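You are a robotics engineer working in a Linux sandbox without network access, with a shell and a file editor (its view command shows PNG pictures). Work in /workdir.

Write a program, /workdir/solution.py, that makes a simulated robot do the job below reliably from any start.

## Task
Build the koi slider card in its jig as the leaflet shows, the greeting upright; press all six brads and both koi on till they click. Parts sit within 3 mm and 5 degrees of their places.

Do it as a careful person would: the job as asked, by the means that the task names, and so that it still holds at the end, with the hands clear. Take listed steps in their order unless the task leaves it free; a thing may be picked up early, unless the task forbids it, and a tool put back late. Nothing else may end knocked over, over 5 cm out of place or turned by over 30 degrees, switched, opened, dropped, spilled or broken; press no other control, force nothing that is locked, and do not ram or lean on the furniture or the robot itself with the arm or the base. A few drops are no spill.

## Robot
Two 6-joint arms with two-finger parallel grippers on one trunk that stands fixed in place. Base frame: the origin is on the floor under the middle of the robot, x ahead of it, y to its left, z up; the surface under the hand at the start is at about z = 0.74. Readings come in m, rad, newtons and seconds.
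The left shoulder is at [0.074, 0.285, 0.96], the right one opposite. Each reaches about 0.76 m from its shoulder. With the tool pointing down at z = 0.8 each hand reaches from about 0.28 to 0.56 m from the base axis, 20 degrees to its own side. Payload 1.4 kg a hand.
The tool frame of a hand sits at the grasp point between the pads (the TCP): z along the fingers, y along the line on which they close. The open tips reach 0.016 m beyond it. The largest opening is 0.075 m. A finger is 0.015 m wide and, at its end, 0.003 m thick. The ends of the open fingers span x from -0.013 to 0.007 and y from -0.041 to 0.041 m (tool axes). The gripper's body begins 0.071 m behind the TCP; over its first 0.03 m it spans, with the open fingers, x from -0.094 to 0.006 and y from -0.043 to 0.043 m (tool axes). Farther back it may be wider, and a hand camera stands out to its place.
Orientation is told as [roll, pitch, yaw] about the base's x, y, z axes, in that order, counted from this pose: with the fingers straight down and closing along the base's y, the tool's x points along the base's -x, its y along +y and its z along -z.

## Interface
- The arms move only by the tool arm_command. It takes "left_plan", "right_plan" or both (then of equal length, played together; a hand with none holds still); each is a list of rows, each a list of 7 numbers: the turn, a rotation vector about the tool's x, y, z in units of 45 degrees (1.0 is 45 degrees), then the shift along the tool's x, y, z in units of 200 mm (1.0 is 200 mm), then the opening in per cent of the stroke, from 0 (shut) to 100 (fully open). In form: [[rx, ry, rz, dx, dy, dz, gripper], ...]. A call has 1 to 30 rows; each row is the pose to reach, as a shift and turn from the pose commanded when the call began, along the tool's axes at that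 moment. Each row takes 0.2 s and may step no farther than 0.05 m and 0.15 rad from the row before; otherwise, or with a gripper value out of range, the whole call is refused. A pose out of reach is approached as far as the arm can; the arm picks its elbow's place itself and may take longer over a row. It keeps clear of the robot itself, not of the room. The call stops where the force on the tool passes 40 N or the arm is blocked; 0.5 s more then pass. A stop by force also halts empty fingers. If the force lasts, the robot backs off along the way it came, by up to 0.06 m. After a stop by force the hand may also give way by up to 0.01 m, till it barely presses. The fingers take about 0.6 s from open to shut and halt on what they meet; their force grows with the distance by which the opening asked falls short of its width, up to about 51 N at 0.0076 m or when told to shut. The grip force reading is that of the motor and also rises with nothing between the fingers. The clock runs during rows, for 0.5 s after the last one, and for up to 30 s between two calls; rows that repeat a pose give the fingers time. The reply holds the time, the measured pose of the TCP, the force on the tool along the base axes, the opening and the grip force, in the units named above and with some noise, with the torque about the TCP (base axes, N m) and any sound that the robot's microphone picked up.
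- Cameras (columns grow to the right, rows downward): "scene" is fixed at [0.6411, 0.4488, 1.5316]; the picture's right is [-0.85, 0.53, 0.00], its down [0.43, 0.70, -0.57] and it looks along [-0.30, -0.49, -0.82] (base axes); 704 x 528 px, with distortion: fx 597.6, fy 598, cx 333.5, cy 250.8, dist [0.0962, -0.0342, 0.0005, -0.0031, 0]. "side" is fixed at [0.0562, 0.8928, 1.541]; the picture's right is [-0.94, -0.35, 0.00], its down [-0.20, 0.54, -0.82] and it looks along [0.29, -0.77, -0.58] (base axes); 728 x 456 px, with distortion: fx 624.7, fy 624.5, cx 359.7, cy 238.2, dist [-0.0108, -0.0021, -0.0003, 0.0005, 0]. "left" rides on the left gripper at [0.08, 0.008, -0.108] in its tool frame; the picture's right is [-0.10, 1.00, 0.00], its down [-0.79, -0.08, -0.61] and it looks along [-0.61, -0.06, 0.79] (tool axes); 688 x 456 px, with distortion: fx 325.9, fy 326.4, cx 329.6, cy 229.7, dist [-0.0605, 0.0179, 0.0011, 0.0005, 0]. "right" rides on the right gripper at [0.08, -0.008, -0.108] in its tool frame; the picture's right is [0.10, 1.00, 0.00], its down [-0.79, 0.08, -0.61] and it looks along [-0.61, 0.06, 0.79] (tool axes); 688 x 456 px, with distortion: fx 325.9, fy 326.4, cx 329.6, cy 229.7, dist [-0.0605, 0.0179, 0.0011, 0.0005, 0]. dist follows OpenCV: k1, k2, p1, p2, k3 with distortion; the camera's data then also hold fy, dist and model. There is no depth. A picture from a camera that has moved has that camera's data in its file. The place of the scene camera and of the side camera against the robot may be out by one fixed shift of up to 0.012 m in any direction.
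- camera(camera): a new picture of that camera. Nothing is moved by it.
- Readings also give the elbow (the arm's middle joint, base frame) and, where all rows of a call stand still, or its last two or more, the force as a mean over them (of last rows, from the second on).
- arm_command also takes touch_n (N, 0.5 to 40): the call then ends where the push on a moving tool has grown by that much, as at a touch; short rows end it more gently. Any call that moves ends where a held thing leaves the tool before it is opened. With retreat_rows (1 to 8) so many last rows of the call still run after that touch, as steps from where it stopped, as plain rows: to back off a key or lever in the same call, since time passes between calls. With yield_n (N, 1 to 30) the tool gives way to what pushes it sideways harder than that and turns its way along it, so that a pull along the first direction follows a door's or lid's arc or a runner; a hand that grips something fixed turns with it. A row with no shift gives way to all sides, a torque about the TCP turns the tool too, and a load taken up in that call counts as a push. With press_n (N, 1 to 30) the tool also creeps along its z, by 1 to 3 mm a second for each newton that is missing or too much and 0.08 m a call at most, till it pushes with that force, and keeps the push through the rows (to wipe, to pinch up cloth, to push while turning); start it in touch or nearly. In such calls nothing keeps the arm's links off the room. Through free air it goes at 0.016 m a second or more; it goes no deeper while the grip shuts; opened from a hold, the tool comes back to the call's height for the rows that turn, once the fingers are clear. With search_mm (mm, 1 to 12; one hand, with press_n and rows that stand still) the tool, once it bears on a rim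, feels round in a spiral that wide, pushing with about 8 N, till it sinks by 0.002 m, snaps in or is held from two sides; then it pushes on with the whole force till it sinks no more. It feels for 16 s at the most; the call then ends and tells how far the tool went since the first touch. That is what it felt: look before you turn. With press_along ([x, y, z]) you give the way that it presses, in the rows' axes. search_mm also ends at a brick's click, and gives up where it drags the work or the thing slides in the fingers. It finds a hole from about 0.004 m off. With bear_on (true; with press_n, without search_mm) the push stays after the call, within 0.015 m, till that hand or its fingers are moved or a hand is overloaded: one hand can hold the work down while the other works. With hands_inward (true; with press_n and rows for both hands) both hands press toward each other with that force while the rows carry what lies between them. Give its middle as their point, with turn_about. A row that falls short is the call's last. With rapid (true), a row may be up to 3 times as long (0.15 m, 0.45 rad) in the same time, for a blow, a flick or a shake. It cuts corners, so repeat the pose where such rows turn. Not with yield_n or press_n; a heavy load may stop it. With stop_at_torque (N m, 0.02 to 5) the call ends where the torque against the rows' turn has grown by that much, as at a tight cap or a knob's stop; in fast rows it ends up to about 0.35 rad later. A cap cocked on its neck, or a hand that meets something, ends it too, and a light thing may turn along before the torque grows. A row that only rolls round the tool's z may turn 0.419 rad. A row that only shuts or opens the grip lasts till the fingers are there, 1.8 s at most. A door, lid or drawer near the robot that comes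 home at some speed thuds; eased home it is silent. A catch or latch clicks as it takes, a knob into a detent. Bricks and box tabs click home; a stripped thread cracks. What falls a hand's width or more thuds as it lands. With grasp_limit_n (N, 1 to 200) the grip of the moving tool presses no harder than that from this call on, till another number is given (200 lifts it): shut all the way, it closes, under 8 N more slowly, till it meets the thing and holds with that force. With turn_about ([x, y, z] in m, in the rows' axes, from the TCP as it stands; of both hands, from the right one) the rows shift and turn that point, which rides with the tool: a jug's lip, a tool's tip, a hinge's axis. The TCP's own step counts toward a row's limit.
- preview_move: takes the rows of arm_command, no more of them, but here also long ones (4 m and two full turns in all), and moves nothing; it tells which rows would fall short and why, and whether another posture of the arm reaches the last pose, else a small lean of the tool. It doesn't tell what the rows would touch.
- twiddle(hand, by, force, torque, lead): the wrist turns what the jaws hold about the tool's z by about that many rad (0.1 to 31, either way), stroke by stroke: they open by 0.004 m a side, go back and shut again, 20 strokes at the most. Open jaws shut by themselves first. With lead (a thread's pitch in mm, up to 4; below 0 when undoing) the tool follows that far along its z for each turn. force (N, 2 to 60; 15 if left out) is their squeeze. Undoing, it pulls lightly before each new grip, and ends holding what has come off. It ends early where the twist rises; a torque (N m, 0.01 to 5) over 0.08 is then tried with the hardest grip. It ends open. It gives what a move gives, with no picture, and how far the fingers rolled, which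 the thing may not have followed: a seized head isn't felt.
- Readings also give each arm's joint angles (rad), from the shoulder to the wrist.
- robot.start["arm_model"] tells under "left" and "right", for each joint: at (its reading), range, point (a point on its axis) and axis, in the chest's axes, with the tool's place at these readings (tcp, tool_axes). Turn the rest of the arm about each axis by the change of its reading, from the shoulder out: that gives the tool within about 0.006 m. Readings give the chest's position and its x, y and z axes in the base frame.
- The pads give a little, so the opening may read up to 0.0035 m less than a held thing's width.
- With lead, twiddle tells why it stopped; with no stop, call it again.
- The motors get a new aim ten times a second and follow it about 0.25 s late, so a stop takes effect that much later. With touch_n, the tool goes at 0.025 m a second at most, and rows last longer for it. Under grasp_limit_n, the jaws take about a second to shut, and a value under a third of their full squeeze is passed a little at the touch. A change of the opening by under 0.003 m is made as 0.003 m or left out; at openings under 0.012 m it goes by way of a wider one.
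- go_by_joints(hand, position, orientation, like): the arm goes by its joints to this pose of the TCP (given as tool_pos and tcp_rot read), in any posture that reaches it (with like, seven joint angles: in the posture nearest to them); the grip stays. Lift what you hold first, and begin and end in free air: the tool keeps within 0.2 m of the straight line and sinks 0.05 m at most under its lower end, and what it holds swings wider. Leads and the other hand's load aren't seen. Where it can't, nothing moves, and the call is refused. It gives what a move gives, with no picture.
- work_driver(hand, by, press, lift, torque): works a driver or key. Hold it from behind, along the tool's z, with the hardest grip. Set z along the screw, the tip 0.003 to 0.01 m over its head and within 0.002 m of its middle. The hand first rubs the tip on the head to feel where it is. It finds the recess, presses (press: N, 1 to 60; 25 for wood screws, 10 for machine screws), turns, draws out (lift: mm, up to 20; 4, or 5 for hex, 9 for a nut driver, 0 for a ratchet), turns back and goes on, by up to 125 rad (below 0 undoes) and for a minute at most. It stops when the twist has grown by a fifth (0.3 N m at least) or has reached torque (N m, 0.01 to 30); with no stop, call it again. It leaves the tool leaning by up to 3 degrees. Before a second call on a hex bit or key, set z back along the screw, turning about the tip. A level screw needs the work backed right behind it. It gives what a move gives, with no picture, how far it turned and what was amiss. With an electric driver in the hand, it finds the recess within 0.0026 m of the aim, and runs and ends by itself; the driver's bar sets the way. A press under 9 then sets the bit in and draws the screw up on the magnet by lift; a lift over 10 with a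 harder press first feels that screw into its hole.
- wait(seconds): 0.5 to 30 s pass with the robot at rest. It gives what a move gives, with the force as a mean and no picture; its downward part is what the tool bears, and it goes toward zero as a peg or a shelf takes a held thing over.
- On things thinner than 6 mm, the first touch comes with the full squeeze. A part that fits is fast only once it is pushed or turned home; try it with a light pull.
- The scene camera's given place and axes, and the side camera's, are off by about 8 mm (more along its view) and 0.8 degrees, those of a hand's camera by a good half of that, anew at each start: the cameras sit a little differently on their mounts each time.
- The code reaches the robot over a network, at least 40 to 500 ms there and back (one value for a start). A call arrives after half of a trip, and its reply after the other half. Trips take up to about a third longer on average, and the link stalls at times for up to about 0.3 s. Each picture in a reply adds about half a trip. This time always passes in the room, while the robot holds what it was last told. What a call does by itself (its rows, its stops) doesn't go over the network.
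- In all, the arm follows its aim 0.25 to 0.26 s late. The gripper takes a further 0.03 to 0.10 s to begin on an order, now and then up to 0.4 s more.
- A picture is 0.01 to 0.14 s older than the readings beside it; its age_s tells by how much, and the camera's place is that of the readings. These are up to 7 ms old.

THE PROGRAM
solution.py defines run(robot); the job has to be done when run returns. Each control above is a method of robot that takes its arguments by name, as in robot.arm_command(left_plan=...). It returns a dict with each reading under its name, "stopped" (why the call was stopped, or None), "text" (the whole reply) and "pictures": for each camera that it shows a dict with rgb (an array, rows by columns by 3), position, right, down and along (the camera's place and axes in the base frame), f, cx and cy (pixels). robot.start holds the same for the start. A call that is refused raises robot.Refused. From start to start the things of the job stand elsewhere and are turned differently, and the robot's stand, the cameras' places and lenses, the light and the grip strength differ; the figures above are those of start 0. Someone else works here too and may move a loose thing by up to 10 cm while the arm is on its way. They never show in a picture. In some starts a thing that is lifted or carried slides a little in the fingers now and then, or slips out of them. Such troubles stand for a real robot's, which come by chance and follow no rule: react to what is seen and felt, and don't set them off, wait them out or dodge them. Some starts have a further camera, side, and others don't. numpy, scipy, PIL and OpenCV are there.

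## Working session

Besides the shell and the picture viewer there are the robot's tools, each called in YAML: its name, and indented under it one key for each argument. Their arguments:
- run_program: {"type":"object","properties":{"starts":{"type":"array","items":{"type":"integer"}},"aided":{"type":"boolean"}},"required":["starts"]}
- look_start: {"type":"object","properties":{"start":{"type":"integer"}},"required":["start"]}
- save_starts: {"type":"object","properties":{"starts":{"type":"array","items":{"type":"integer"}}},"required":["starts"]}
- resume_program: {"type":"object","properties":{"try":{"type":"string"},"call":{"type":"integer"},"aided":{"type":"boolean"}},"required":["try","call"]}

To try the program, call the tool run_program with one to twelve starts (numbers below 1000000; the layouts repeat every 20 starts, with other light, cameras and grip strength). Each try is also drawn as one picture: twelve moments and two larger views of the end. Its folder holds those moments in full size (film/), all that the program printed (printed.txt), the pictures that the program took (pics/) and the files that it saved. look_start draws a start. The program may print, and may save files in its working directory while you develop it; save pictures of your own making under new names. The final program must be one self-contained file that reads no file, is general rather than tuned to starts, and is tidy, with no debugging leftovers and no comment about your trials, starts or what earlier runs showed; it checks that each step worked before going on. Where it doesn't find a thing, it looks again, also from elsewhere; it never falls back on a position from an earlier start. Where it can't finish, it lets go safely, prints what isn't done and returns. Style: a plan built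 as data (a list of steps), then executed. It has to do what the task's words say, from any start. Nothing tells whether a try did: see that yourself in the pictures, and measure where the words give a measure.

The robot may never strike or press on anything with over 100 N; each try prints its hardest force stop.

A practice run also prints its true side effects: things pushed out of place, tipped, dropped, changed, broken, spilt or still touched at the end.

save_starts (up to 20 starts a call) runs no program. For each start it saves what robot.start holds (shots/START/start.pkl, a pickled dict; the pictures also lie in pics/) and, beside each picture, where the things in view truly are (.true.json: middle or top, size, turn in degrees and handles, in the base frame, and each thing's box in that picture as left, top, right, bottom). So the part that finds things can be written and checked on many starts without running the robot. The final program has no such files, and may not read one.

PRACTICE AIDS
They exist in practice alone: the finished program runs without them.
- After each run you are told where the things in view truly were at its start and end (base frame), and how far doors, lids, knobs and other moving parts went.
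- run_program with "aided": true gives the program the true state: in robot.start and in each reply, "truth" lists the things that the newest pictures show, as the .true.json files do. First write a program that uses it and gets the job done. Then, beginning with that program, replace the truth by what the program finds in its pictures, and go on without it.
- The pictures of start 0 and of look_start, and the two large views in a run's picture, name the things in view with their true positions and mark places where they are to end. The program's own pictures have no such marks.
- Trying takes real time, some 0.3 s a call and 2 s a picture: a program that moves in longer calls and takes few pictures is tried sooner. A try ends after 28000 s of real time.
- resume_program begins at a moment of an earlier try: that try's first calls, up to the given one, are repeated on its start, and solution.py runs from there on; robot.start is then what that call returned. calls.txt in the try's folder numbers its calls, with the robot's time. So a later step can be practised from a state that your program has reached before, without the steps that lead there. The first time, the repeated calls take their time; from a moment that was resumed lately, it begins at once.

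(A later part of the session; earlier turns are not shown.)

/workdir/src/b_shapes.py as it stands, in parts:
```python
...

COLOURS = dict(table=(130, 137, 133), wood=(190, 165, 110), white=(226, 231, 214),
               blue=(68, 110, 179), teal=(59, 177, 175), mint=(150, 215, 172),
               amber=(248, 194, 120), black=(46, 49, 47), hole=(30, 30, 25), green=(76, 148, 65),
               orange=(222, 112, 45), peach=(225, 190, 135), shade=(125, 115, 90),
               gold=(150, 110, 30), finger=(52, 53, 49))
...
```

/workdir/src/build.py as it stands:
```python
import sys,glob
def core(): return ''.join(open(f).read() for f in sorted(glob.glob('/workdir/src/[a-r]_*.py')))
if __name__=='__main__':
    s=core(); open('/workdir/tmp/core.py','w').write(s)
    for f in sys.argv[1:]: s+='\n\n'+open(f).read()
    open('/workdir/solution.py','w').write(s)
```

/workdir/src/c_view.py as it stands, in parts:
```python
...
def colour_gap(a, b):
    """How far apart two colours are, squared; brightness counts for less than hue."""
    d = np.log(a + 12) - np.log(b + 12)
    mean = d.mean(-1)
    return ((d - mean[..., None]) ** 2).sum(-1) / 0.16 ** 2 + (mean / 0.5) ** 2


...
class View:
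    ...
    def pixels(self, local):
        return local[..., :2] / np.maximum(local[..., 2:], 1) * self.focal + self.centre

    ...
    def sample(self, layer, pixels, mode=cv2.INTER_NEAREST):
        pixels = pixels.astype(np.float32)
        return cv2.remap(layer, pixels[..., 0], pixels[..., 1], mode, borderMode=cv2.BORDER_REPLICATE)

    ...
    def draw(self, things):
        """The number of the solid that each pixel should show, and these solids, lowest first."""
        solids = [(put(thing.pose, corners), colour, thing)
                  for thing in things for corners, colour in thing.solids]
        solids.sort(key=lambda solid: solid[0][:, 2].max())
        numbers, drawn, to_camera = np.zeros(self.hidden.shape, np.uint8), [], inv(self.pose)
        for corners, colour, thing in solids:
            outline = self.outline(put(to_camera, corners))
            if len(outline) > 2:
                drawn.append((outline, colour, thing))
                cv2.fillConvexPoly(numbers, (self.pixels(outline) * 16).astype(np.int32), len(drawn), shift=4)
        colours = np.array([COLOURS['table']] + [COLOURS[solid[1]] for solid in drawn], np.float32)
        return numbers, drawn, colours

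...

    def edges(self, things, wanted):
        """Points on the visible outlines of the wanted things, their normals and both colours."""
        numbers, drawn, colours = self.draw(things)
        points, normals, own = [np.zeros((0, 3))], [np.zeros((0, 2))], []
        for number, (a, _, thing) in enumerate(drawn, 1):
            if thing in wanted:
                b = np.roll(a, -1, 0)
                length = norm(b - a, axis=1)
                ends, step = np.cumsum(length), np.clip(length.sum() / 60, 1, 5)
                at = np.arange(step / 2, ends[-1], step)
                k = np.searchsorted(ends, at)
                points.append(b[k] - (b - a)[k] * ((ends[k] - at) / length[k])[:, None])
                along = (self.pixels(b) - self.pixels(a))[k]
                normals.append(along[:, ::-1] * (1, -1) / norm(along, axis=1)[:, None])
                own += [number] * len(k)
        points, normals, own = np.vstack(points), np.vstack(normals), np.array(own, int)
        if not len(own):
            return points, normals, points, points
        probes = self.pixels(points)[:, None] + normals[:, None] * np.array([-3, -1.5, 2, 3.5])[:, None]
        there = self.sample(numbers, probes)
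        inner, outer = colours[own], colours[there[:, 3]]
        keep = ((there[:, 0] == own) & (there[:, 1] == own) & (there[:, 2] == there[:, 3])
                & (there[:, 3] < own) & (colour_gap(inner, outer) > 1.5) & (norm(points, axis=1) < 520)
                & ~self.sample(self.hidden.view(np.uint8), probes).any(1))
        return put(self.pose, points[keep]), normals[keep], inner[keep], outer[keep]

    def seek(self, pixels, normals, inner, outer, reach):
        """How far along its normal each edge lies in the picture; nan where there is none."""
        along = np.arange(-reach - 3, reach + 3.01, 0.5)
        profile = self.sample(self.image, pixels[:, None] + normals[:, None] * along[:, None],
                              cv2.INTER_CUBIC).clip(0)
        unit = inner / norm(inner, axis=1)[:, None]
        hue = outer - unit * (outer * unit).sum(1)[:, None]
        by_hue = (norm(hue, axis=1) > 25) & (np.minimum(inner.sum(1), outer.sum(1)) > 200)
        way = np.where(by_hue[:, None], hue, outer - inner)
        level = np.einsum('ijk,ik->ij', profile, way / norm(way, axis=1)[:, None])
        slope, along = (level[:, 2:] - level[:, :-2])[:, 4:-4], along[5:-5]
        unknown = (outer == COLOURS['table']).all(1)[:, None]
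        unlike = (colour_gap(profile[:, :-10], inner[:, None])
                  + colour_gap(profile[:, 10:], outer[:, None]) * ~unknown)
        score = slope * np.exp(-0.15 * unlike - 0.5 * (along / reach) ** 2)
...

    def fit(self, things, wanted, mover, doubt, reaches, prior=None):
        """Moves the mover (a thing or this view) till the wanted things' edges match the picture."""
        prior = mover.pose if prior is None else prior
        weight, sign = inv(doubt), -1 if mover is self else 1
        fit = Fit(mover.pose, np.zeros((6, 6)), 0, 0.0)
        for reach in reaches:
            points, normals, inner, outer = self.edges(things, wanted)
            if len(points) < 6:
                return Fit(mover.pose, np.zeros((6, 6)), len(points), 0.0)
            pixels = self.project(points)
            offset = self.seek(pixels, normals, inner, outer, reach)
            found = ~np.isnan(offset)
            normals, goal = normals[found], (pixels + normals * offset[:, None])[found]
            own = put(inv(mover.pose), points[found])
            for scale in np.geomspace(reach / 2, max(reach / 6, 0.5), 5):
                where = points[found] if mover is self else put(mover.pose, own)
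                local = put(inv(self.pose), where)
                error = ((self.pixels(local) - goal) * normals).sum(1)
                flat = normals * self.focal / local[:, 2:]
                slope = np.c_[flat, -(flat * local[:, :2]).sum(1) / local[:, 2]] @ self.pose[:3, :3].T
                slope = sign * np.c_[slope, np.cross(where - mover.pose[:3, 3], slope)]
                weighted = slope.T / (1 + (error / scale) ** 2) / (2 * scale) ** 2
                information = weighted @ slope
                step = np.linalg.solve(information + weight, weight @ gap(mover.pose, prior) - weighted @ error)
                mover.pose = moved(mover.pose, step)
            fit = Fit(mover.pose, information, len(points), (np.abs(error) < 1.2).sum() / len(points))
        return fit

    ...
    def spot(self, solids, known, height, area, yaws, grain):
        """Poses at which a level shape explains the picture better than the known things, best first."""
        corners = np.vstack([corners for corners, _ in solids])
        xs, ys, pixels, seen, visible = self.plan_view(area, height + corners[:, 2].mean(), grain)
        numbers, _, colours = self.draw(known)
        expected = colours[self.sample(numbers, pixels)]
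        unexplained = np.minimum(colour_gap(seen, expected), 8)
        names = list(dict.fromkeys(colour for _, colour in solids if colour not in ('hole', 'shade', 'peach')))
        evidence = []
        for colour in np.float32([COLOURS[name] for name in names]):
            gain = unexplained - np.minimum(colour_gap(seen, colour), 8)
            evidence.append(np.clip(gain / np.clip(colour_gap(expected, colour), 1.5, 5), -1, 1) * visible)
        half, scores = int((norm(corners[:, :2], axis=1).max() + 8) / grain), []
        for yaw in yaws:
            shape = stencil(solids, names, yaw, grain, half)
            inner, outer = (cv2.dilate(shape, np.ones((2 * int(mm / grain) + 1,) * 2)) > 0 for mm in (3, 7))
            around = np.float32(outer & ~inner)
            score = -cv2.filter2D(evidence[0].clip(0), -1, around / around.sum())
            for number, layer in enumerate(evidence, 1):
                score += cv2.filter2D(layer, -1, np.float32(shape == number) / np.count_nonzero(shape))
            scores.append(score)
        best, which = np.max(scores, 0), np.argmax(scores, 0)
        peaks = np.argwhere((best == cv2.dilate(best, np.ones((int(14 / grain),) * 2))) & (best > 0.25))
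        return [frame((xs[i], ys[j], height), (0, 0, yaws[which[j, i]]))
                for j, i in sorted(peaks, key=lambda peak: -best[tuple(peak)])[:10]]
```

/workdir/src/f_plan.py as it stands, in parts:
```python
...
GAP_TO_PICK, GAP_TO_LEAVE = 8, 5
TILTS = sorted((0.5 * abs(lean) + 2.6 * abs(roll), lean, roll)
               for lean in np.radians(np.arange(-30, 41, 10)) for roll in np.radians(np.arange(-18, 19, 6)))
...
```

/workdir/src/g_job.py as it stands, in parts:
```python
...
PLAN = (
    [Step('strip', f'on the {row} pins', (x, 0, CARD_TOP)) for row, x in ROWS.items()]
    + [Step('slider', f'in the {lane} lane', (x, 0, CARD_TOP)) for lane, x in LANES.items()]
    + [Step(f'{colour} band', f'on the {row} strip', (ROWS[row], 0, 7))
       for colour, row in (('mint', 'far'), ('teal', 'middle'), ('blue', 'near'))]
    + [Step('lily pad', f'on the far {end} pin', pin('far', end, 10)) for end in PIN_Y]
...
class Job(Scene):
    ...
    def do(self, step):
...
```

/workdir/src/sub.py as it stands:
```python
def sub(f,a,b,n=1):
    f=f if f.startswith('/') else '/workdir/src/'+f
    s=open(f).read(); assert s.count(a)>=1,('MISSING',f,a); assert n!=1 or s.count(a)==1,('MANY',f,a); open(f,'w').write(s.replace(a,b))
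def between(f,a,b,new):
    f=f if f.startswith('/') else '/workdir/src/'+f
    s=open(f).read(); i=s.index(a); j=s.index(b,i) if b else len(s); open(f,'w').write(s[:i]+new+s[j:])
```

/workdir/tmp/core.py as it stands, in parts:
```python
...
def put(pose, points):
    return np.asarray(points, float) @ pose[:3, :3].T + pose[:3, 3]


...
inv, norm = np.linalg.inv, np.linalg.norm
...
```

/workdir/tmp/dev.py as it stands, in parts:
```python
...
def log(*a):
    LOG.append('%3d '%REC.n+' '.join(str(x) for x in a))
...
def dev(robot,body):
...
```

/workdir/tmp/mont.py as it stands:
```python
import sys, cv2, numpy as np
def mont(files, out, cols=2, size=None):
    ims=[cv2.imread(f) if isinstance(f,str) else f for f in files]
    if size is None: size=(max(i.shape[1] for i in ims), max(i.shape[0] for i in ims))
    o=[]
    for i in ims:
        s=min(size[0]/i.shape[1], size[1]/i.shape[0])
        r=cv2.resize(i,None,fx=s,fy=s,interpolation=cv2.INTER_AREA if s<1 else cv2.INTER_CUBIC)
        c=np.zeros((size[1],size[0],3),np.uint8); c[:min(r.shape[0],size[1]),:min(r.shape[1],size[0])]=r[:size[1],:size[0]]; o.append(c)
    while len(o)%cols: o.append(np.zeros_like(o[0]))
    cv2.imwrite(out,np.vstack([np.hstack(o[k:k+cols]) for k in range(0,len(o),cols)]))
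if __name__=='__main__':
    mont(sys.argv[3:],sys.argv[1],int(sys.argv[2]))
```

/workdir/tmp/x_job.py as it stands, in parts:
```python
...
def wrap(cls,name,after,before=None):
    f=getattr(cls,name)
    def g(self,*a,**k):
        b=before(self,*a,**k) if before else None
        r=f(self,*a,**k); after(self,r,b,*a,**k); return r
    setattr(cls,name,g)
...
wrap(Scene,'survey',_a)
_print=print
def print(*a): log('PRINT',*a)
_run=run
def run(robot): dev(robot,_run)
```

```bash
cd /workdir/src; python3 - <<'E'
from sub import *
sub('f_plan.py',"(0.5 * abs(lean) + 2.6 * abs(roll), lean, roll)","(0.4 * abs(lean) + 1.5 * max(lean, 0) ** 2 + 2.6 * abs(roll), lean, roll)")
s=open('../tmp/x_job.py').read()
s=s.replace("_print=print\n",'''STATES={}
class _P(pickle.Pickler):
    def persistent_id(s,o):
        if isinstance(o,Recorder): return 'robot'
        if isinstance(o,type) and o.__name__ in('Job','Arm','Thing','Move'): return o.__name__
    def reducer_override(s,o):
        if type(o).__name__ in('Job','Arm','Thing','Move'): return (copyreg._reconstructor,(type(o),object,None),o.__dict__)
        return NotImplemented
class _U(pickle.Unpickler):
    def persistent_load(s,p): return REC if p=='robot' else globals()[p]
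import io,copyreg,zlib,base64
def _b(self,step):
    keep=[a.reply for a in self.arms]
    for a in self.arms: a.reply={k:v for k,v in a.reply.items() if k not in('pictures','truth')}
    b=io.BytesIO(); _P(b).dump((self,OFF)); STATES[PLAN.index(step)]=(REC.n,b.getvalue()); log('##### step',PLAN.index(step),step.kind,step.where)
    for a,r in zip(self.arms,keep): a.reply=r
    if type(REC.r).__name__!='Replay': pickle.dump(STATES,open('states.pkl','wb'))
wrap(Job,'do',lambda *a:None,_b)
def resumed(robot):
    global S,OFF
    S,OFF=_U(io.BytesIO(zlib.decompress(base64.b64decode(BLOB)))).load()
    for step in PLAN[FIRST:LAST]:
        if not S.do(step): print('not done',step); break
_print=print
''').replace("def run(robot): dev(robot,_run)","def run(robot): dev(robot,resumed if 'BLOB' in globals() else _run)\n")
open('../tmp/x_job.py','w').write(s)
open('resume.py','w').write('''import sys,pickle,zlib,base64,os
d,k=sys.argv[1],int(sys.argv[2]); last=int(sys.argv[3]) if len(sys.argv)>3 else 99
n,b=pickle.load(open(f'/workdir/runs/{d}/states.pkl','rb'))[k]
open('/workdir/tmp/x_blob.py','w').write(f"FIRST,LAST={k},{last}\\nBLOB={base64.b64encode(zlib.compress(b))!r}\\n")
os.system('cd /workdir/src; python3 build.py ../tmp/dev.py ../tmp/x_job.py ../tmp/x_blob.py '+' '.join(sys.argv[4:])); print('resume at call',n)
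''')
E
python3 build.py ../tmp/dev.py ../tmp/x_job.py; grep -n "def do" -A22 g_job.py | head -5
```

```text
119:    def do(self, step):
120-        for _ in range(3):
121-            parts = [part for part in self.loose if part.kind == step.kind]
122-            if not parts:
123-                self.survey()
```

run_program:
  starts: [0]
  aided: true

```text
start 0: the program ran to its end; ended at 183 s after 95 calls; force stops 0; side effects: none; picture: runs/017_start0/film.png
truly, at the start (base frame, m): black spacer strip middle [0.559, -0.3, 0.761], turned -90.0 degrees; black spacer strip middle [0.511, -0.3, 0.761], turned -90.0 degrees; black spacer strip middle [0.463, -0.3, 0.761], turned -90.0 degrees; mint green inked band middle [0.472, 0.19, 0.76], turned -90.0 degrees; teal inked band middle [0.397, 0.19, 0.76], turned -90.0 degrees; blue inked band middle [0.547, 0.19, 0.76], turned -90.0 degrees; greeting banner middle [0.327, 0.19, 0.76], turned -90.0 degrees; lily pad middle [0.327, -0.245, 0.76], turned -90.0 degrees; white slider middle [0.383, -0.036, 0.755], turned -130.0 degrees; lily pad middle [0.327, -0.345, 0.76], turned -90.0 degrees; white slider middle [0.382, 0.015, 0.755], turned 57.0 degrees; orange koi middle [0.397, -0.242, 0.761], turned -90.0 degrees; orange koi middle [0.397, -0.342, 0.761], turned -90.0 degrees; gold brad middle [0.39, -0.174, 0.754], turned -125.0 degrees; gold brad middle [0.598, 0.039, 0.745], turned -145.0 degrees; gold brad middle [0.313, -0.137, 0.754], turned -117.0 degrees
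truly, at the end (base frame, m): black spacer strip middle [0.559, -0.3, 0.761], turned -90.0 degrees; black spacer strip middle [0.531, -0.054, 0.754], turned -90.0 degrees; black spacer strip middle [0.463, -0.3, 0.761], turned -90.0 degrees; mint green inked band middle [0.472, 0.19, 0.76], turned -90.0 degrees; teal inked band middle [0.397, 0.19, 0.76], turned -90.0 degrees; blue inked band middle [0.547, 0.19, 0.76], turned -90.0 degrees; greeting banner middle [0.327, 0.19, 0.76], turned -90.0 degrees; lily pad middle [0.327, -0.245, 0.76], turned -90.0 degrees; white slider middle [0.383, -0.036, 0.755], turned -130.0 degrees; lily pad middle [0.327, -0.345, 0.76], turned -90.0 degrees; white slider middle [0.382, 0.015, 0.755], turned 57.0 degrees; orange koi middle [0.397, -0.242, 0.761], turned -90.0 degrees; orange koi middle [0.397, -0.342, 0.761], turned -90.0 degrees; gold brad middle [0.39, -0.174, 0.754], turned -125.0 degrees; gold brad middle [0.598, 0.039, 0.745], turned -145.0 degrees; gold brad middle [0.313, -0.137, 0.754], turned -117.0 degrees
```

```bash
cd /workdir; awk '$1>=47' runs/017_start0/log.txt | grep -v known | cut -c1-220 | tail -32
```

```text
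 56   lower True calls 4 miss [-0.3, -0.2, 0.4, 2.2, 2.2, -1.1] trim [-0.4, 1.3, -3.3]
 57   grip 0 width 15.2 force 30.0
 58 cam right seen 57 sup 0.93 model err [0.0, -0.3, 0.4, -1.5, 0.1, 1.0] local err [0.3, -0.3, 0.5]
 58   fit strip seen 33 sup 0.97 [24.2, -244.6, 10.0, 0.0, -0.0, -0.1] moved [-0.4, 0.7, 0.0, 0.1, -0.0, -0.1] TRUE-est [-0.2, -0.4, 0.5] {'yaw': -90.0, 'tilt': 0}
 62 cam right seen 357 sup 0.84 model err [-0.3, -1.2, -0.1, -1.0, -0.7, -0.1] local err [-0.3, -1.2, -0.1]
 62   fit strip seen 9 sup 1.00 [43.0, 0.2, 46.5, 0.2, -0.1, 0.3] moved [0.0, 0.0, -0.0, 0.4, 0.1, -1.6] TRUE-est [-0.0, 0.8, 1.0] {'yaw': -90.0, 'tilt': 0}
 68   lower True calls 6 miss [0.1, -0.2, -0.1, 2.7, -1.9, -0.3] trim [-0.3, -0.5, -3.5]
 69 cam right seen 385 sup 0.87 model err [-0.4, -0.7, 0.0, 0.4, -1.5, -0.5] local err [-0.2, 0.2, 0.1]
 69   fit strip seen 33 sup 0.97 [43.6, 0.3, 26.2, -0.1, 0.0, 0.0] moved [-0.0, 0.0, 0.1, 0.5, -0.1, 0.3] TRUE-est [-0.6, 0.7, 1.2] {'yaw': -90.0, 'tilt': 0}
 77   lower True calls 8 miss [-0.0, 0.1, -0.6, 1.0, -2.8, -0.6] trim [0.8, 0.2, 1.2]
 84   sink left 7.3 calls 7 miss [-0.6, -0.1, -7.3, -1.1, 5.8, 3.6] F [-1.0, 0.1, 0.4]
 85 cam right seen 437 sup 0.83 model err [-0.4, -0.4, 0.2, 1.1, -2.0, -1.0] local err [-0.1, 0.1, 0.2]
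 85   fit strip seen 33 sup 0.97 [44.6, 0.2, 13.6, 0.2, -0.4, -0.2] moved [0.0, 0.0, 0.1, 0.6, -0.1, -0.0] TRUE-est [-0.6, 0.8, 0.9] {'yaw': -90.0, 'tilt': 0}
 86   grip 21 width 21.2 force 0.1
 88   grip 75 width 75.0 force 0.1
 89 cam right seen 439 sup 0.87 model err [-0.8, -0.5, -0.2, -0.2, -1.0, -2.3] local err [-0.4, -0.2, -0.4]
 89   fit strip seen 68 sup 1.00 [44.4, 0.1, 2.5, 0.2, 0.0, -0.3] moved [0.4, 0.1, -0.5, 3.2, 0.6, -4.9] TRUE-est [-0.4, 0.9, 1.0] {'yaw': -90.0, 'tilt': 0}
 89 ##### step 1 strip on the middle pins
 89 === strip right at [-23.2, -244.9, 10.1, -0.0, -0.0, 0.0] spin 0 hold [0.0, -1.3, 15.7, 0.0, -10.0, 90.0] seat [0.0, 0.0, 3.0, 0.0, 0.0, 0.0] 1.4s
 91 cam right seen 733 sup 0.69 model err [-0.3, -0.4, 0.3, -2.8, -0.9, 2.4] local err [-0.3, -0.4, 0.3]
 91   update missing []
 91 PRINT the strip is not where it was
 91 === strip right at [-23.2, -244.9, 10.1, -0.0, -0.0, 0.0] spin 0 hold [0.0, -1.3, 15.7, 0.0, -10.0, 90.0] seat [0.0, 0.0, 3.0, 0.0, 0.0, 0.0] 1.3s
 93 cam right seen 746 sup 0.68 model err [-0.2, -0.3, 0.3, -1.9, -0.9, 2.1] local err [-0.2, -0.3, 0.3]
 93   update missing []
 93 PRINT the strip is not where it was
 93 === strip right at [-23.2, -244.9, 10.1, -0.0, -0.0, 0.0] spin 0 hold [0.0, -1.3, 15.7, 0.0, -10.0, 90.0] seat [0.0, 0.0, 3.0, 0.0, 0.0, 0.0] 1.6s
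 95 cam right seen 738 sup 0.68 model err [-0.2, -0.2, 0.2, -1.5, -0.5, 1.8] local err [-0.2, -0.2, 0.2]
 95   update missing []
 95 PRINT the strip is not where it was
 95 PRINT not done: Step(kind='strip', where='on the middle pins', seat=(0, 0, 3), click=False)
 95 cpu 43 real 116
```

```bash
cd /workdir/tmp; python3 ov.py 017_start0 '[62,91]'
```

```text
(no output)
```

View /workdir/tmp/m1.png

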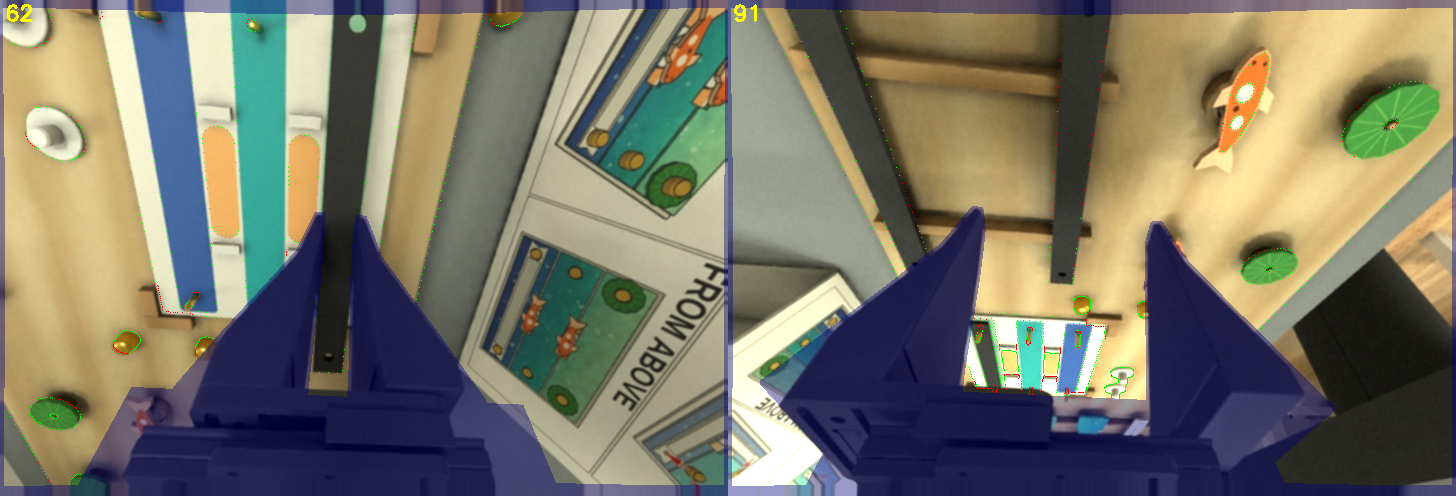

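```bash
cd /workdir/tmp; python3 - <<'E'
import pickle,numpy as np,glob
for d in sorted(glob.glob('../runs/*/rec.pkl')):
    st,calls=pickle.load(open(d,'rb')); F={'left':[],'right':[]}
    for n,k,r in calls:
        for s in F:
            if n=='arm_command' and s+'_plan' in k and not r['stopped']: F[s].append(r[s+'_force'])
    print(d[8:20],*[(s,len(f),np.percentile(np.array(f)[:,2],[0,10,90,100]).round(1).tolist()) for s,f in F.items() if f])
E
grep -c . ../runs/012_start0/log.txt; grep "  F \[" ../runs/012_start0/log.txt | head
```

```text
011_start6/r ('left', 14, [-1.1, -0.9, 0.8, 1.2]) ('right', 12, [-1.3, -1.0, 0.7, 1.2])
011_start9/r ('left', 14, [-1.4, -0.9, 0.9, 0.9]) ('right', 12, [-1.1, -0.6, 1.0, 1.3])
012_start0/r ('left', 177, [-1.9, -1.1, 0.9, 1.8]) ('right', 252, [-2.4, -1.0, 0.9, 2.4])
017_start0/r ('left', 14, [-1.0, -0.4, 0.8, 0.8]) ('right', 51, [-1.2, -0.7, 0.9, 1.4])
379
```

```bash
cd /workdir/src; python3 - <<'E'
from sub import *
f='c_view.py'
between(f,"    def edges(self","    def fit(self",'''    def edges(self, things, wanted):
        """Points on the visible outlines of the wanted things, their normals and the colours within and without."""
        numbers, drawn, colours = self.draw(things)
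        points, normals, own = [np.zeros((0, 3))], [np.zeros((0, 2))], []
        for number, (a, _, thing) in enumerate(drawn, 1):
            if thing in wanted:
                b = np.roll(a, -1, 0)
                length = norm(b - a, axis=1)
                counts = length / np.clip(length / 8, 1 if len(wanted) == 1 else 2, 5)
                ends = np.cumsum(counts)
                at = np.arange(0.5, ends[-1])
                k = np.searchsorted(ends, at)
                points.append(b[k] - (b - a)[k] * ((ends[k] - at) / counts[k])[:, None])
                along = (self.pixels(b) - self.pixels(a))[k]
                normals.append(along[:, ::-1] * (1, -1) / norm(along, axis=1)[:, None])
                own += [number] * len(k)
        points, normals, own = np.vstack(points), np.vstack(normals), np.array(own, int)
        if not len(own):
            return points, normals, points, points
        probes = self.pixels(points)[:, None] + normals[:, None] * np.array([-3, -1.5, 2, 3.5])[:, None]
        there = self.sample(numbers, probes)
        inner, outer = colours[own], colours[there[:, 2]]
        plain = there[:, 2] == there[:, 3]
        keep = ((there[:, 0] == own) & (there[:, 1] == own) & (there[:, 2:].max(1) < own)
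                & (plain | (len(wanted) == 1)) & (colour_gap(inner, outer) > 1.5) & (norm(points, axis=1) < 520)
                & ~self.sample(self.hidden.view(np.uint8), probes).any(1))
        outer[~plain] = COLOURS['any']
        return put(self.pose, points[keep]), normals[keep], inner[keep], outer[keep]

    def seek(self, pixels, normals, inner, outer, reach):
        """How far along its normal each edge lies in the picture; nan where there is none."""
        along = np.arange(-reach - 3, reach + 3.01, 0.5)
        profile = self.sample(self.image, pixels[:, None] + normals[:, None] * along[:, None],
                              cv2.INTER_CUBIC).clip(0)
        unit = inner / norm(inner, axis=1)[:, None]
        hue = outer - unit * (outer * unit).sum(1)[:, None]
        by_hue = (norm(hue, axis=1) > 25) & (np.minimum(inner.sum(1), outer.sum(1)) > 200)
        way = np.where(by_hue[:, None], hue, outer - inner)
        change, along = (profile[:, 2:] - profile[:, :-2])[:, 4:-4], along[5:-5]
        known = [(side != COLOURS['any']).any(1)[:, None] for side in (inner, outer)]
        slope = np.where(known[0] & known[1], np.einsum('ijk,ik->ij', change, way / norm(way, axis=1)[:, None]),
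                         norm(change, axis=2))
        unlike = (colour_gap(profile[:, :-10], inner[:, None]) * known[0]
                  + colour_gap(profile[:, 10:], outer[:, None]) * known[1])
        score = slope * np.exp(-0.15 * unlike - 0.5 * (along / reach) ** 2)
        peak = (slope[:, 1:-1] >= slope[:, :-2]) & (slope[:, 1:-1] > slope[:, 2:])
        k, i = (score[:, 1:-1] * peak).argmax(1) + 1, np.arange(len(pixels))
        before, at, after = slope[i, k - 1], slope[i, k], slope[i, k + 1]
        offset = along[k] + 0.25 * (before - after) / np.minimum(before - 2 * at + after, -1e-6)
        return np.where(peak[i, k - 1] & (score[i, k] > 2), offset, np.nan)

''')
sub(f,"[COLOURS['table']]","[COLOURS['any']]")
sub(f,"('hole', 'shade', 'peach')","('any', 'shade', 'peach')")
f='b_shapes.py'
sub(f,"COLOURS = dict(table=(130, 137, 133)","# The table and what shows through a hole may have any colour.\nCOLOURS = dict(any=(130, 137, 133)")
sub(f," hole=(30, 30, 25),","")
sub(f,"'hole')","'any')",2)
E
grep -n "table'" *.py; python3 build.py ../tmp/dev.py ../tmp/x_job.py; cd ../tmp; python3 replay.py ../runs/017_start0 | grep -E "known|fit| cam " | tail -42 | cut -c1-170
```

```text
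  5 cam left seen 661 sup 0.85 model err [3.7, -15.2, -0.3, 58.1, 18.9, -0.5] local err [3.7, -15.2, -0.3]
  7 cam left seen 690 sup 0.81 model err [-1.4, -2.1, -4.8, -5.1, 12.1, -0.8] local err [-1.4, -2.1, -4.8]
  9 cam left seen 430 sup 0.85 model err [0.6, -1.2, -2.2, 2.5, -0.4, -4.6] local err [0.6, -1.2, -2.2]
 11 cam left seen 112 sup 1.00 model err [0.4, 0.8, 0.8, -3.8, -5.6, 1.7] local err [0.4, 0.8, 0.8]
 13 cam left seen 118 sup 0.99 model err [0.9, -0.9, -0.1, -1.8, 0.1, 0.6] local err [0.9, -0.9, -0.1]
 15 cam left seen 341 sup 0.93 model err [-0.4, -1.4, -0.2, 4.8, 0.6, -1.7] local err [-0.4, -1.4, -0.2]
 17 cam left seen 262 sup 0.86 model err [0.0, 0.1, 0.6, -0.6, 0.8, 2.9] local err [0.0, 0.1, 0.6]
 19 cam left seen 569 sup 0.78 model err [-1.1, 0.0, -0.5, -1.0, 3.8, -2.4] local err [-1.1, 0.0, -0.5]
 21 cam left seen 343 sup 0.87 model err [0.2, 0.8, -0.4, 0.8, 0.2, 2.4] local err [0.2, 0.8, -0.4]
 23 cam left seen 345 sup 0.84 model err [-0.6, 0.1, -0.5, 1.0, 4.2, -1.4] local err [-0.6, 0.1, -0.5]
 28 cam right seen 760 sup 0.84 model err [-0.4, -19.1, 0.3, 33.6, -30.6, -27.9] local err [-0.4, -19.1, 0.3]
 30 cam right seen 760 sup 0.82 model err [1.9, -0.3, 6.9, 1.0, -9.2, 7.9] local err [1.9, -0.3, 6.9]
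 32 cam right seen 653 sup 0.85 model err [6.0, 0.7, 0.2, -7.7, -7.4, 2.1] local err [6.0, 0.7, 0.2]
 34 cam right seen 118 sup 1.00 model err [0.5, -2.5, 1.1, 14.3, 2.7, 0.5] local err [0.5, -2.5, 1.1]
 36 cam right seen 287 sup 0.89 model err [0.0, 1.1, 0.3, 5.2, -1.5, 0.7] local err [0.0, 1.1, 0.3]
 38 cam right seen 542 sup 0.82 model err [-2.5, 1.3, 0.2, -1.1, 9.0, 1.4] local err [-2.5, 1.3, 0.2]
 40 cam right seen 595 sup 0.80 model err [0.7, -0.5, 0.2, -3.0, 1.2, -2.4] local err [0.7, -0.5, 0.2]
 42 cam right seen 567 sup 0.82 model err [0.1, -0.0, 0.2, 3.4, -0.2, 2.3] local err [0.1, -0.0, 0.2]
 44 cam right seen 493 sup 0.85 model err [-1.3, -1.5, -0.4, -1.7, 2.1, -1.6] local err [-1.3, -1.5, -0.4]
 46 cam right seen 434 sup 0.84 model err [-0.7, -0.2, 0.1, 0.8, 2.1, 3.6] local err [-0.7, -0.2, 0.1]
 46    known mint band [-15.1, 245.4, 10.0, -0.0, -0.0, 0.2] 47 TRUE-est [0.1, -0.4, -0.0] {'yaw': -90.0, 'tilt': 0}
 46    known teal band [-90.5, 245.8, 10.1, 0.0, 0.0, 0.1] 102 TRUE-est [0.5, -0.8, -0.1] {'yaw': -90.0, 'tilt': 0}
 46    known blue band [61.0, 245.2, 10.1, 0.0, -0.0, -0.0] 48 TRUE-est [-1.0, -0.2, -0.1] {'yaw': -90.0, 'tilt': 0}
 46    known banner [-160.8, 245.3, 10.4, 0.0, -0.0, 0.2] 107 TRUE-est [0.8, -0.3, -0.4] {'yaw': -90.0, 'tilt': 0}
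 46    known slider [-104.1, 19.4, -0.1, -0.0, -0.0, 0.0] 87 TRUE-est [0.1, -0.4, 0.1] {'yaw': -130.0, 'tilt': 0}
 46    known slider [-105.1, 70.4, -0.1, -0.0, -0.0, -0.0] 91 TRUE-est [0.1, -0.4, 0.1] {'yaw': 57.0, 'tilt': 0}
 46    known brad [-42.4, -120.0, 0.0, -0.0, -0.0, 0.0] 59 
 46    known brad [111.1, 94.5, -9.0, 0.0, 0.0, -0.0] 62 TRUE-est [-0.1, -0.5, 0.0] {'yaw': -145.0, 'tilt': 0}
 46    known brad [-174.4, -81.3, 0.0, -0.0, 0.0, -0.0] 60 TRUE-est [0.4, -0.7, -0.0] {'yaw': -117.0, 'tilt': 0}
 46    known brad [-96.7, -118.7, -0.0, 0.0, 0.0, 0.0] 56 TRUE-est [-0.3, -0.3, 0.0] {'yaw': -125.0, 'tilt': 0}
 46    known brad [-219.9, 2.4, -9.0, 0.0, -0.0, 0.0] 59 
 46    known strip [-23.9, -245.4, 10.3, -0.1, -0.0, -0.0] 52 TRUE-est [-0.1, 0.4, 0.2] {'yaw': -90.0, 'tilt': 0}
 46    known strip [24.3, -245.5, 10.1, -0.0, -0.0, -0.0] 105 TRUE-est [-0.3, 0.5, 0.4] {'yaw': -90.0, 'tilt': 0}
 46    known strip [72.7, -245.4, 10.0, 0.0, -0.0, 0.0] 61 TRUE-est [-0.7, 0.4, 0.5] {'yaw': -90.0, 'tilt': 0}
 46    known lily pad [-160.2, -190.3, 10.0, 0.0, 0.0, 0.0] 127 TRUE-est [0.2, 0.3, -0.0] {'yaw': -90.0, 'tilt': 0}
 46    known lily pad [-160.3, -291.0, 10.0, 0.0, 0.0, 0.0] 127 TRUE-est [0.3, 1.0, -0.0] {'yaw': -90.0, 'tilt': 0}
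 46    known koi [-90.0, -291.4, 8.0, -0.0, 0.0, 0.5] 120 TRUE-est [0.1, 1.5, -0.0] {'yaw': -90.0, 'tilt': 0}
 46    known koi [-90.1, -190.7, 8.0, -0.0, 0.0, 0.6] 99 TRUE-est [0.2, 0.8, -0.0] {'yaw': -90.0, 'tilt': 0}
 46    known brad [-213.9, -363.8, -0.0, 0.0, -0.0, -0.0] 59 
 48 cam right seen 62 sup 1.00 model err [-0.3, 0.2, -0.3, 0.2, 1.5, 0.9] local err [-0.3, 0.2, -0.3]solution.py:355: RuntimeWarning: invalid value encountered in divide
  slope = np.where(known[0] & known[1], np.einsum('ijk,ik->ij', change, way / norm(way, axis=1)[:, None]),
```

```bash
cd /workdir; ls; ls src tmp | head -100; wc -l src/*.py; cat src/a_geo.py src/b_shapes.py
```

```text
pics
runs
shots
solution.py
src
start0
tmp
src:
a_geo.py
b_shapes.py
build.py
c_view.py
d_arm.py
e_scene.py
f_plan.py
g_job.py
resume.py
sub.py

tmp:
ba.py
ba14.pkl
base.py
cal.py
cal2.py
core.py
dev.py
fing.py
geo.py
geo2.py
kin.py
m1.png
m2.png
m3.png
mont.py
o1.txt
o2.txt
ov.py
plantest.py
reach.py
replay.py
rows.pkl
shots
t1.py
t2.py
t3.py
t4.py
t5.py
t6.py
t7.py
t8.py
views.py
vis.py
x_fing.py
x_job.py
x_lag.py
x_model.py
x_survey.py
   56 src/a_geo.py
  165 src/b_shapes.py
    6 src/build.py
  220 src/c_view.py
  250 src/d_arm.py
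  204 src/e_scene.py
   88 src/f_plan.py
  144 src/g_job.py
    5 src/resume.py
    6 src/sub.py
 1144 total
"""Builds the koi slider card in its jig.

Lengths are in mm. The board's frame has its origin on the board under the middle of the card,
x away from the robot, y to its left and z up. Poses are 4 x 4 matrices.
"""
import itertools
from dataclasses import dataclass

import cv2
import numpy as np
from scipy.spatial.transform import Rotation


# ---------------------------------------------------------------- frames

def turn(vector):
    vector = np.asarray(vector, float)
    return Rotation.from_rotvec(vector.reshape(-1, 3)).as_matrix().reshape(vector.shape + (3,))


def frame(place=(0, 0, 0), vector=(0, 0, 0)):
    pose = np.eye(4)
    pose[:3, :3], pose[:3, 3] = turn(vector), place
    return pose


def put(pose, points):
    return np.asarray(points, float) @ pose[:3, :3].T + pose[:3, 3]


def gap(a, b):
    """The shift and turn, along the outer axes, that take the poses a to the poses b."""
    between = b[..., :3, :3] @ np.swapaxes(a[..., :3, :3], -1, -2)
    vector = Rotation.from_matrix(between.reshape(-1, 3, 3)).as_rotvec()
    return np.concatenate([b[..., :3, 3] - a[..., :3, 3], vector.reshape(between.shape[:-1])], -1)


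def moved(pose, step):
    """The pose shifted by step[:3] and, if given, turned about its own origin by step[3:]."""
    new = pose.copy()
    new[:3, 3] += step[:3]
    if len(step) == 6:
        new[:3, :3] = turn(step[3:]) @ pose[:3, :3]
    return new


def raised(pose, height):
    return moved(pose, (0, 0, height))


def spread(*sigmas):
    return np.diag(np.square(np.hstack(sigmas)))


inv, norm = np.linalg.inv, np.linalg.norm


# ---------------------------------------------------------------- shapes
# A shape is a list of convex solids, each a pair of its corners and its colour.

# The table and what shows through a hole may have any colour.
COLOURS = dict(any=(130, 137, 133), wood=(190, 165, 110), white=(226, 231, 214),
               blue=(68, 110, 179), teal=(59, 177, 175), mint=(150, 215, 172),
               amber=(248, 194, 120), black=(46, 49, 47), green=(76, 148, 65),
               orange=(222, 112, 45), peach=(225, 190, 135), shade=(125, 115, 90),
               gold=(150, 110, 30), finger=(52, 53, 49))
TABLE_HEIGHT = 740
BOARD_X, BOARD_Y, BOARD_THICK = (-210, 100), (-360, 360), 9
CARD_TOP, RAIL_TOP, PIN_TOP = 3, 10, 19
LEAFLET_FOOT, LEAFLET_SLOPE = 132, 0.45
ROWS = dict(far=44, middle=0, near=-44)
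LANES = dict(far=22, near=-22)
PIN_Y = dict(left=74, right=-74)


def prism(outline, low, high):
    return np.array([(x, y, z) for z in (low, high) for x, y in outline], float)


def block(xs, ys, low, high):
    return prism(list(itertools.product(xs, ys)), low, high)


def ring(radius, x=0, y=0):
    angle = np.arange(24) * np.pi / 12
    return np.c_[x + radius * np.cos(angle), y + radius * np.sin(angle)]


def lathe(profile, x=0, y=0):
    return np.vstack([np.c_[ring(radius, x, y), np.full(24, z)] for radius, z in profile])


def punched(solids, top):
    return solids + [(lathe([(2.4, top + 0.01)], 0, y), 'any') for y in PIN_Y.values()]


def band(colour, near, far):
    ends = [(block((-21, 21), (24.5 * s, 89 * s), 0, 3), colour) for s in (-1, 1)]
    return punched(ends + [(block((near, far), (-25, 25), 0, 3), colour)], 3)


def banner():
    halves = [[(0, -83.5), (10 * s, -87), (10 * s, 87), (0, 83.5)] for s in (-1, 1)]
    return punched([(prism(half, 0, 3), 'white') for half in halves], 3)


def koi():
    """Its origin is under the middle of its socket; its head points along -y."""
    body = np.array([(0.8, -22.2), (3.8, -20), (5.6, -17), (6.7, -13), (6.9, -8), (6.3, -3), (5.1, 3), (3.5, 9),
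                     (1.2, 18.2), (-1.9, 18.2), (-3.8, 14), (-5.1, 9), (-6, 3), (-5.9, -3), (-5.4, -8),
                     (-4.5, -13), (-3.2, -17), (-1.7, -20)])
    solids = [(prism(body, 9, 9.01), 'orange'), (prism(body * 1.03, 6, 9), 'peach'),
              (lathe([(7.5, 0), (7.5, 5.9)]), 'shade'),
              (prism(ring(1) * (3.1, 3.7) + (1.3, -7.5), 9, 9.02), 'white'),
              (prism(ring(1) * (2.5, 3.2) + (-1.1, 4.5), 9, 9.02), 'white')]
    for s in (-1, 1):
        tail = [(0, 16), (2.8 * s, 16.3), (7 * s, 22), (8.9 * s, 28.7), (0, 25.3)]
        fin = [(6 * s, -2), (11.8 * s, -0.8), (10.7 * s, -8), (6 * s, -10.5)]
        solids += [(prism(tail, 6, 8.9), 'peach'), (prism(fin, 6, 8.9), 'peach')]
    return solids


def card():
    top = CARD_TOP
    solids = [(block((-69, 69), (-92, 92), 0, top), 'white')]
    for x, colour in zip(ROWS.values(), ('mint', 'teal', 'blue')):
        solids.append((block((x - 12, x + 12), (-88, 88), top, top + 0.01), colour))
    for x in LANES.values():
        solids.append((prism(np.vstack([ring(8, x, 23), ring(8, x, -23)]), top, top + 0.01), 'amber'))
    return solids


def jig():
    """The board with all that is fixed on it."""
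    solids = [(block(BOARD_X, BOARD_Y, -BOARD_THICK, 0), 'wood')] + card()
    for s, t in itertools.product((-1, 1), repeat=2):
        solids += [(block((50 * s, 79 * s), (92.5 * t, 101 * t), 0, 7), 'wood'),
                   (block((69.5 * s, 79 * s), (71 * t, 101 * t), 0, 7), 'wood'),
                   (block((14 * s, 30 * s), (34.5 * t, 41 * t), CARD_TOP, 6.9), 'white')]
    for xs, y in (((-41, 89), -290), ((-41, 89), -200), ((-195, 90), 200), ((-195, 90), 290)):
        solids.append((block(xs, (y - 4, y + 4), 0, RAIL_TOP), 'wood'))
    for x, y in itertools.product((-90, -160), (-190, -290)):
        solids.append((lathe([(11, 0), (11, 8)], x, y), 'wood'))
    for x, y in itertools.product(ROWS.values(), PIN_Y.values()):
        for low, high in ((CARD_TOP, 6.9), (6.9, 9.9), (9.9, 12.9)):
            solids.append((lathe([(2, low), (2, high)], x, y), 'gold'))
        solids.append((lathe([(2, 12.9), (2, 16), (0.6, PIN_TOP)], x, y), 'gold'))
    return solids


SHAPES = {
    'strip': punched([(block((-8, 8), (-85, 85), 0, 4), 'black')], 4),
    'mint band': band('mint', -15.3, 21),
    'teal band': band('teal', -15.3, 15.3),
    'blue band': band('blue', -21, 15.3),
    'banner': banner(),
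    'lily pad': [(lathe([(16.8, 0), (16.8, 3)]), 'green'), (lathe([(2.5, 3.01)]), 'any')],
    'slider': [(lathe([(13, 0), (13, 3)]), 'white'), (lathe([(5, 3), (5, 6.9)]), 'white'),
               (lathe([(5, 6.9), (5, 13)]), 'white')],
    'brad': [(lathe([(7, 0), (7, 6), (6, 8.5), (3.5, 10.4), (1, 11)]), 'gold')],
    'koi': koi(),
}

# Cuts through a finger in the tool's frame: z; x of the camera's side and of the flank;
# y of the outer face and of the flank's inner edge, both counted from the pad.
FINGER = np.array([(16, 5.4, -3.7, 2, 0), (15.06, 7.06, -5.43, 2.52, 0), (0.9, 6.77, -17.72, 5.24, 0),
                   (-11.45, 6.96, -28.85, 7.31, 0.77), (-28.8, 7.25, -42.4, 14.21, 1.4),
                   (-49, 7.22, -66, 22.74, 2), (-66, 9, -93, 28, 2.5)])
BODY = [(block((-94, 8), (-45, 45), -100, -66), 'finger')]


def fingers(opening):
    cuts = [[(near, 0, z), (near, outer, z), (flank, max(outer, inner), z), (flank, inner, z)]
            for z, near, flank, outer, inner in FINGER]
    return [((np.array(a + b) + (0, opening / 2, 0)) * (1, s, 1), 'finger')
            for a, b in zip(cuts, cuts[1:]) for s in (-1, 1)]


def hand_points(opening):
    """Points all over the fingers, the gripper's body and its camera, in the tool's frame."""
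    levels = np.r_[16, 15, 13:-12:-3, -16:-67:-10]
    near, flank, outer = (np.interp(-levels, -FINGER[:, 0], FINGER[:, i]) for i in (1, 2, 3))
    points = [(x, s * (opening / 2 + y), z) for z, a, b, thick in zip(levels, near, flank, outer)
              for x in np.linspace(a, b, 6) for y in (0, thick) for s in (-1, 1)]
    points += itertools.product(np.linspace(-94, 10, 5), (-45, 0, 45), (-70, -100))
    return np.array(points + list(itertools.product((65, 95), (-30, 0, 30), (-100, -140))), float)


@dataclass(eq=False)
class Thing:
    kind: str
    solids: list
    pose: np.ndarray
    seen: int = 0

    def corners(self):
        return put(self.pose, np.vstack([corners for corners, _ in self.solids]))


class Relief:
    """How high things stand over each mm of the table, widened by a margin."""
    CORNER = np.array([-450, -600])

    def __init__(self, things, margin=0):
        self.cells = np.full((1200, 800), -BOARD_THICK, np.float32)
        solids = [put(thing.pose, corners) for thing in things for corners, _ in thing.solids]
        for corners in sorted(solids, key=lambda corners: corners[:, 2].max()):
            flat = ((corners[:, :2] - self.CORNER) * 16).astype(np.int32)
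            cv2.fillConvexPoly(self.cells, cv2.convexHull(flat), corners[:, 2].max(), shift=4)
        self.cells = cv2.dilate(self.cells, cv2.getStructuringElement(cv2.MORPH_ELLIPSE, (2 * margin + 1,) * 2))

    def at(self, points):
        index = np.clip(np.rint(points[..., :2] - self.CORNER).astype(int), 0, (799, 1199))
        return self.cells[index[..., 1], index[..., 0]]

    def room(self, poses, points):
        """How far these points clear everything at each pose, the leaning leaflet included."""
        points = np.einsum('nij,kj->nki', poses[:, :3, :3], points) + poses[:, None, :3, 3]
        leaflet = (points[..., 0] - LEAFLET_FOOT) / LEAFLET_SLOPE - BOARD_THICK
        return (points[..., 2] - np.maximum(self.at(points), leaflet)).min(1)
```

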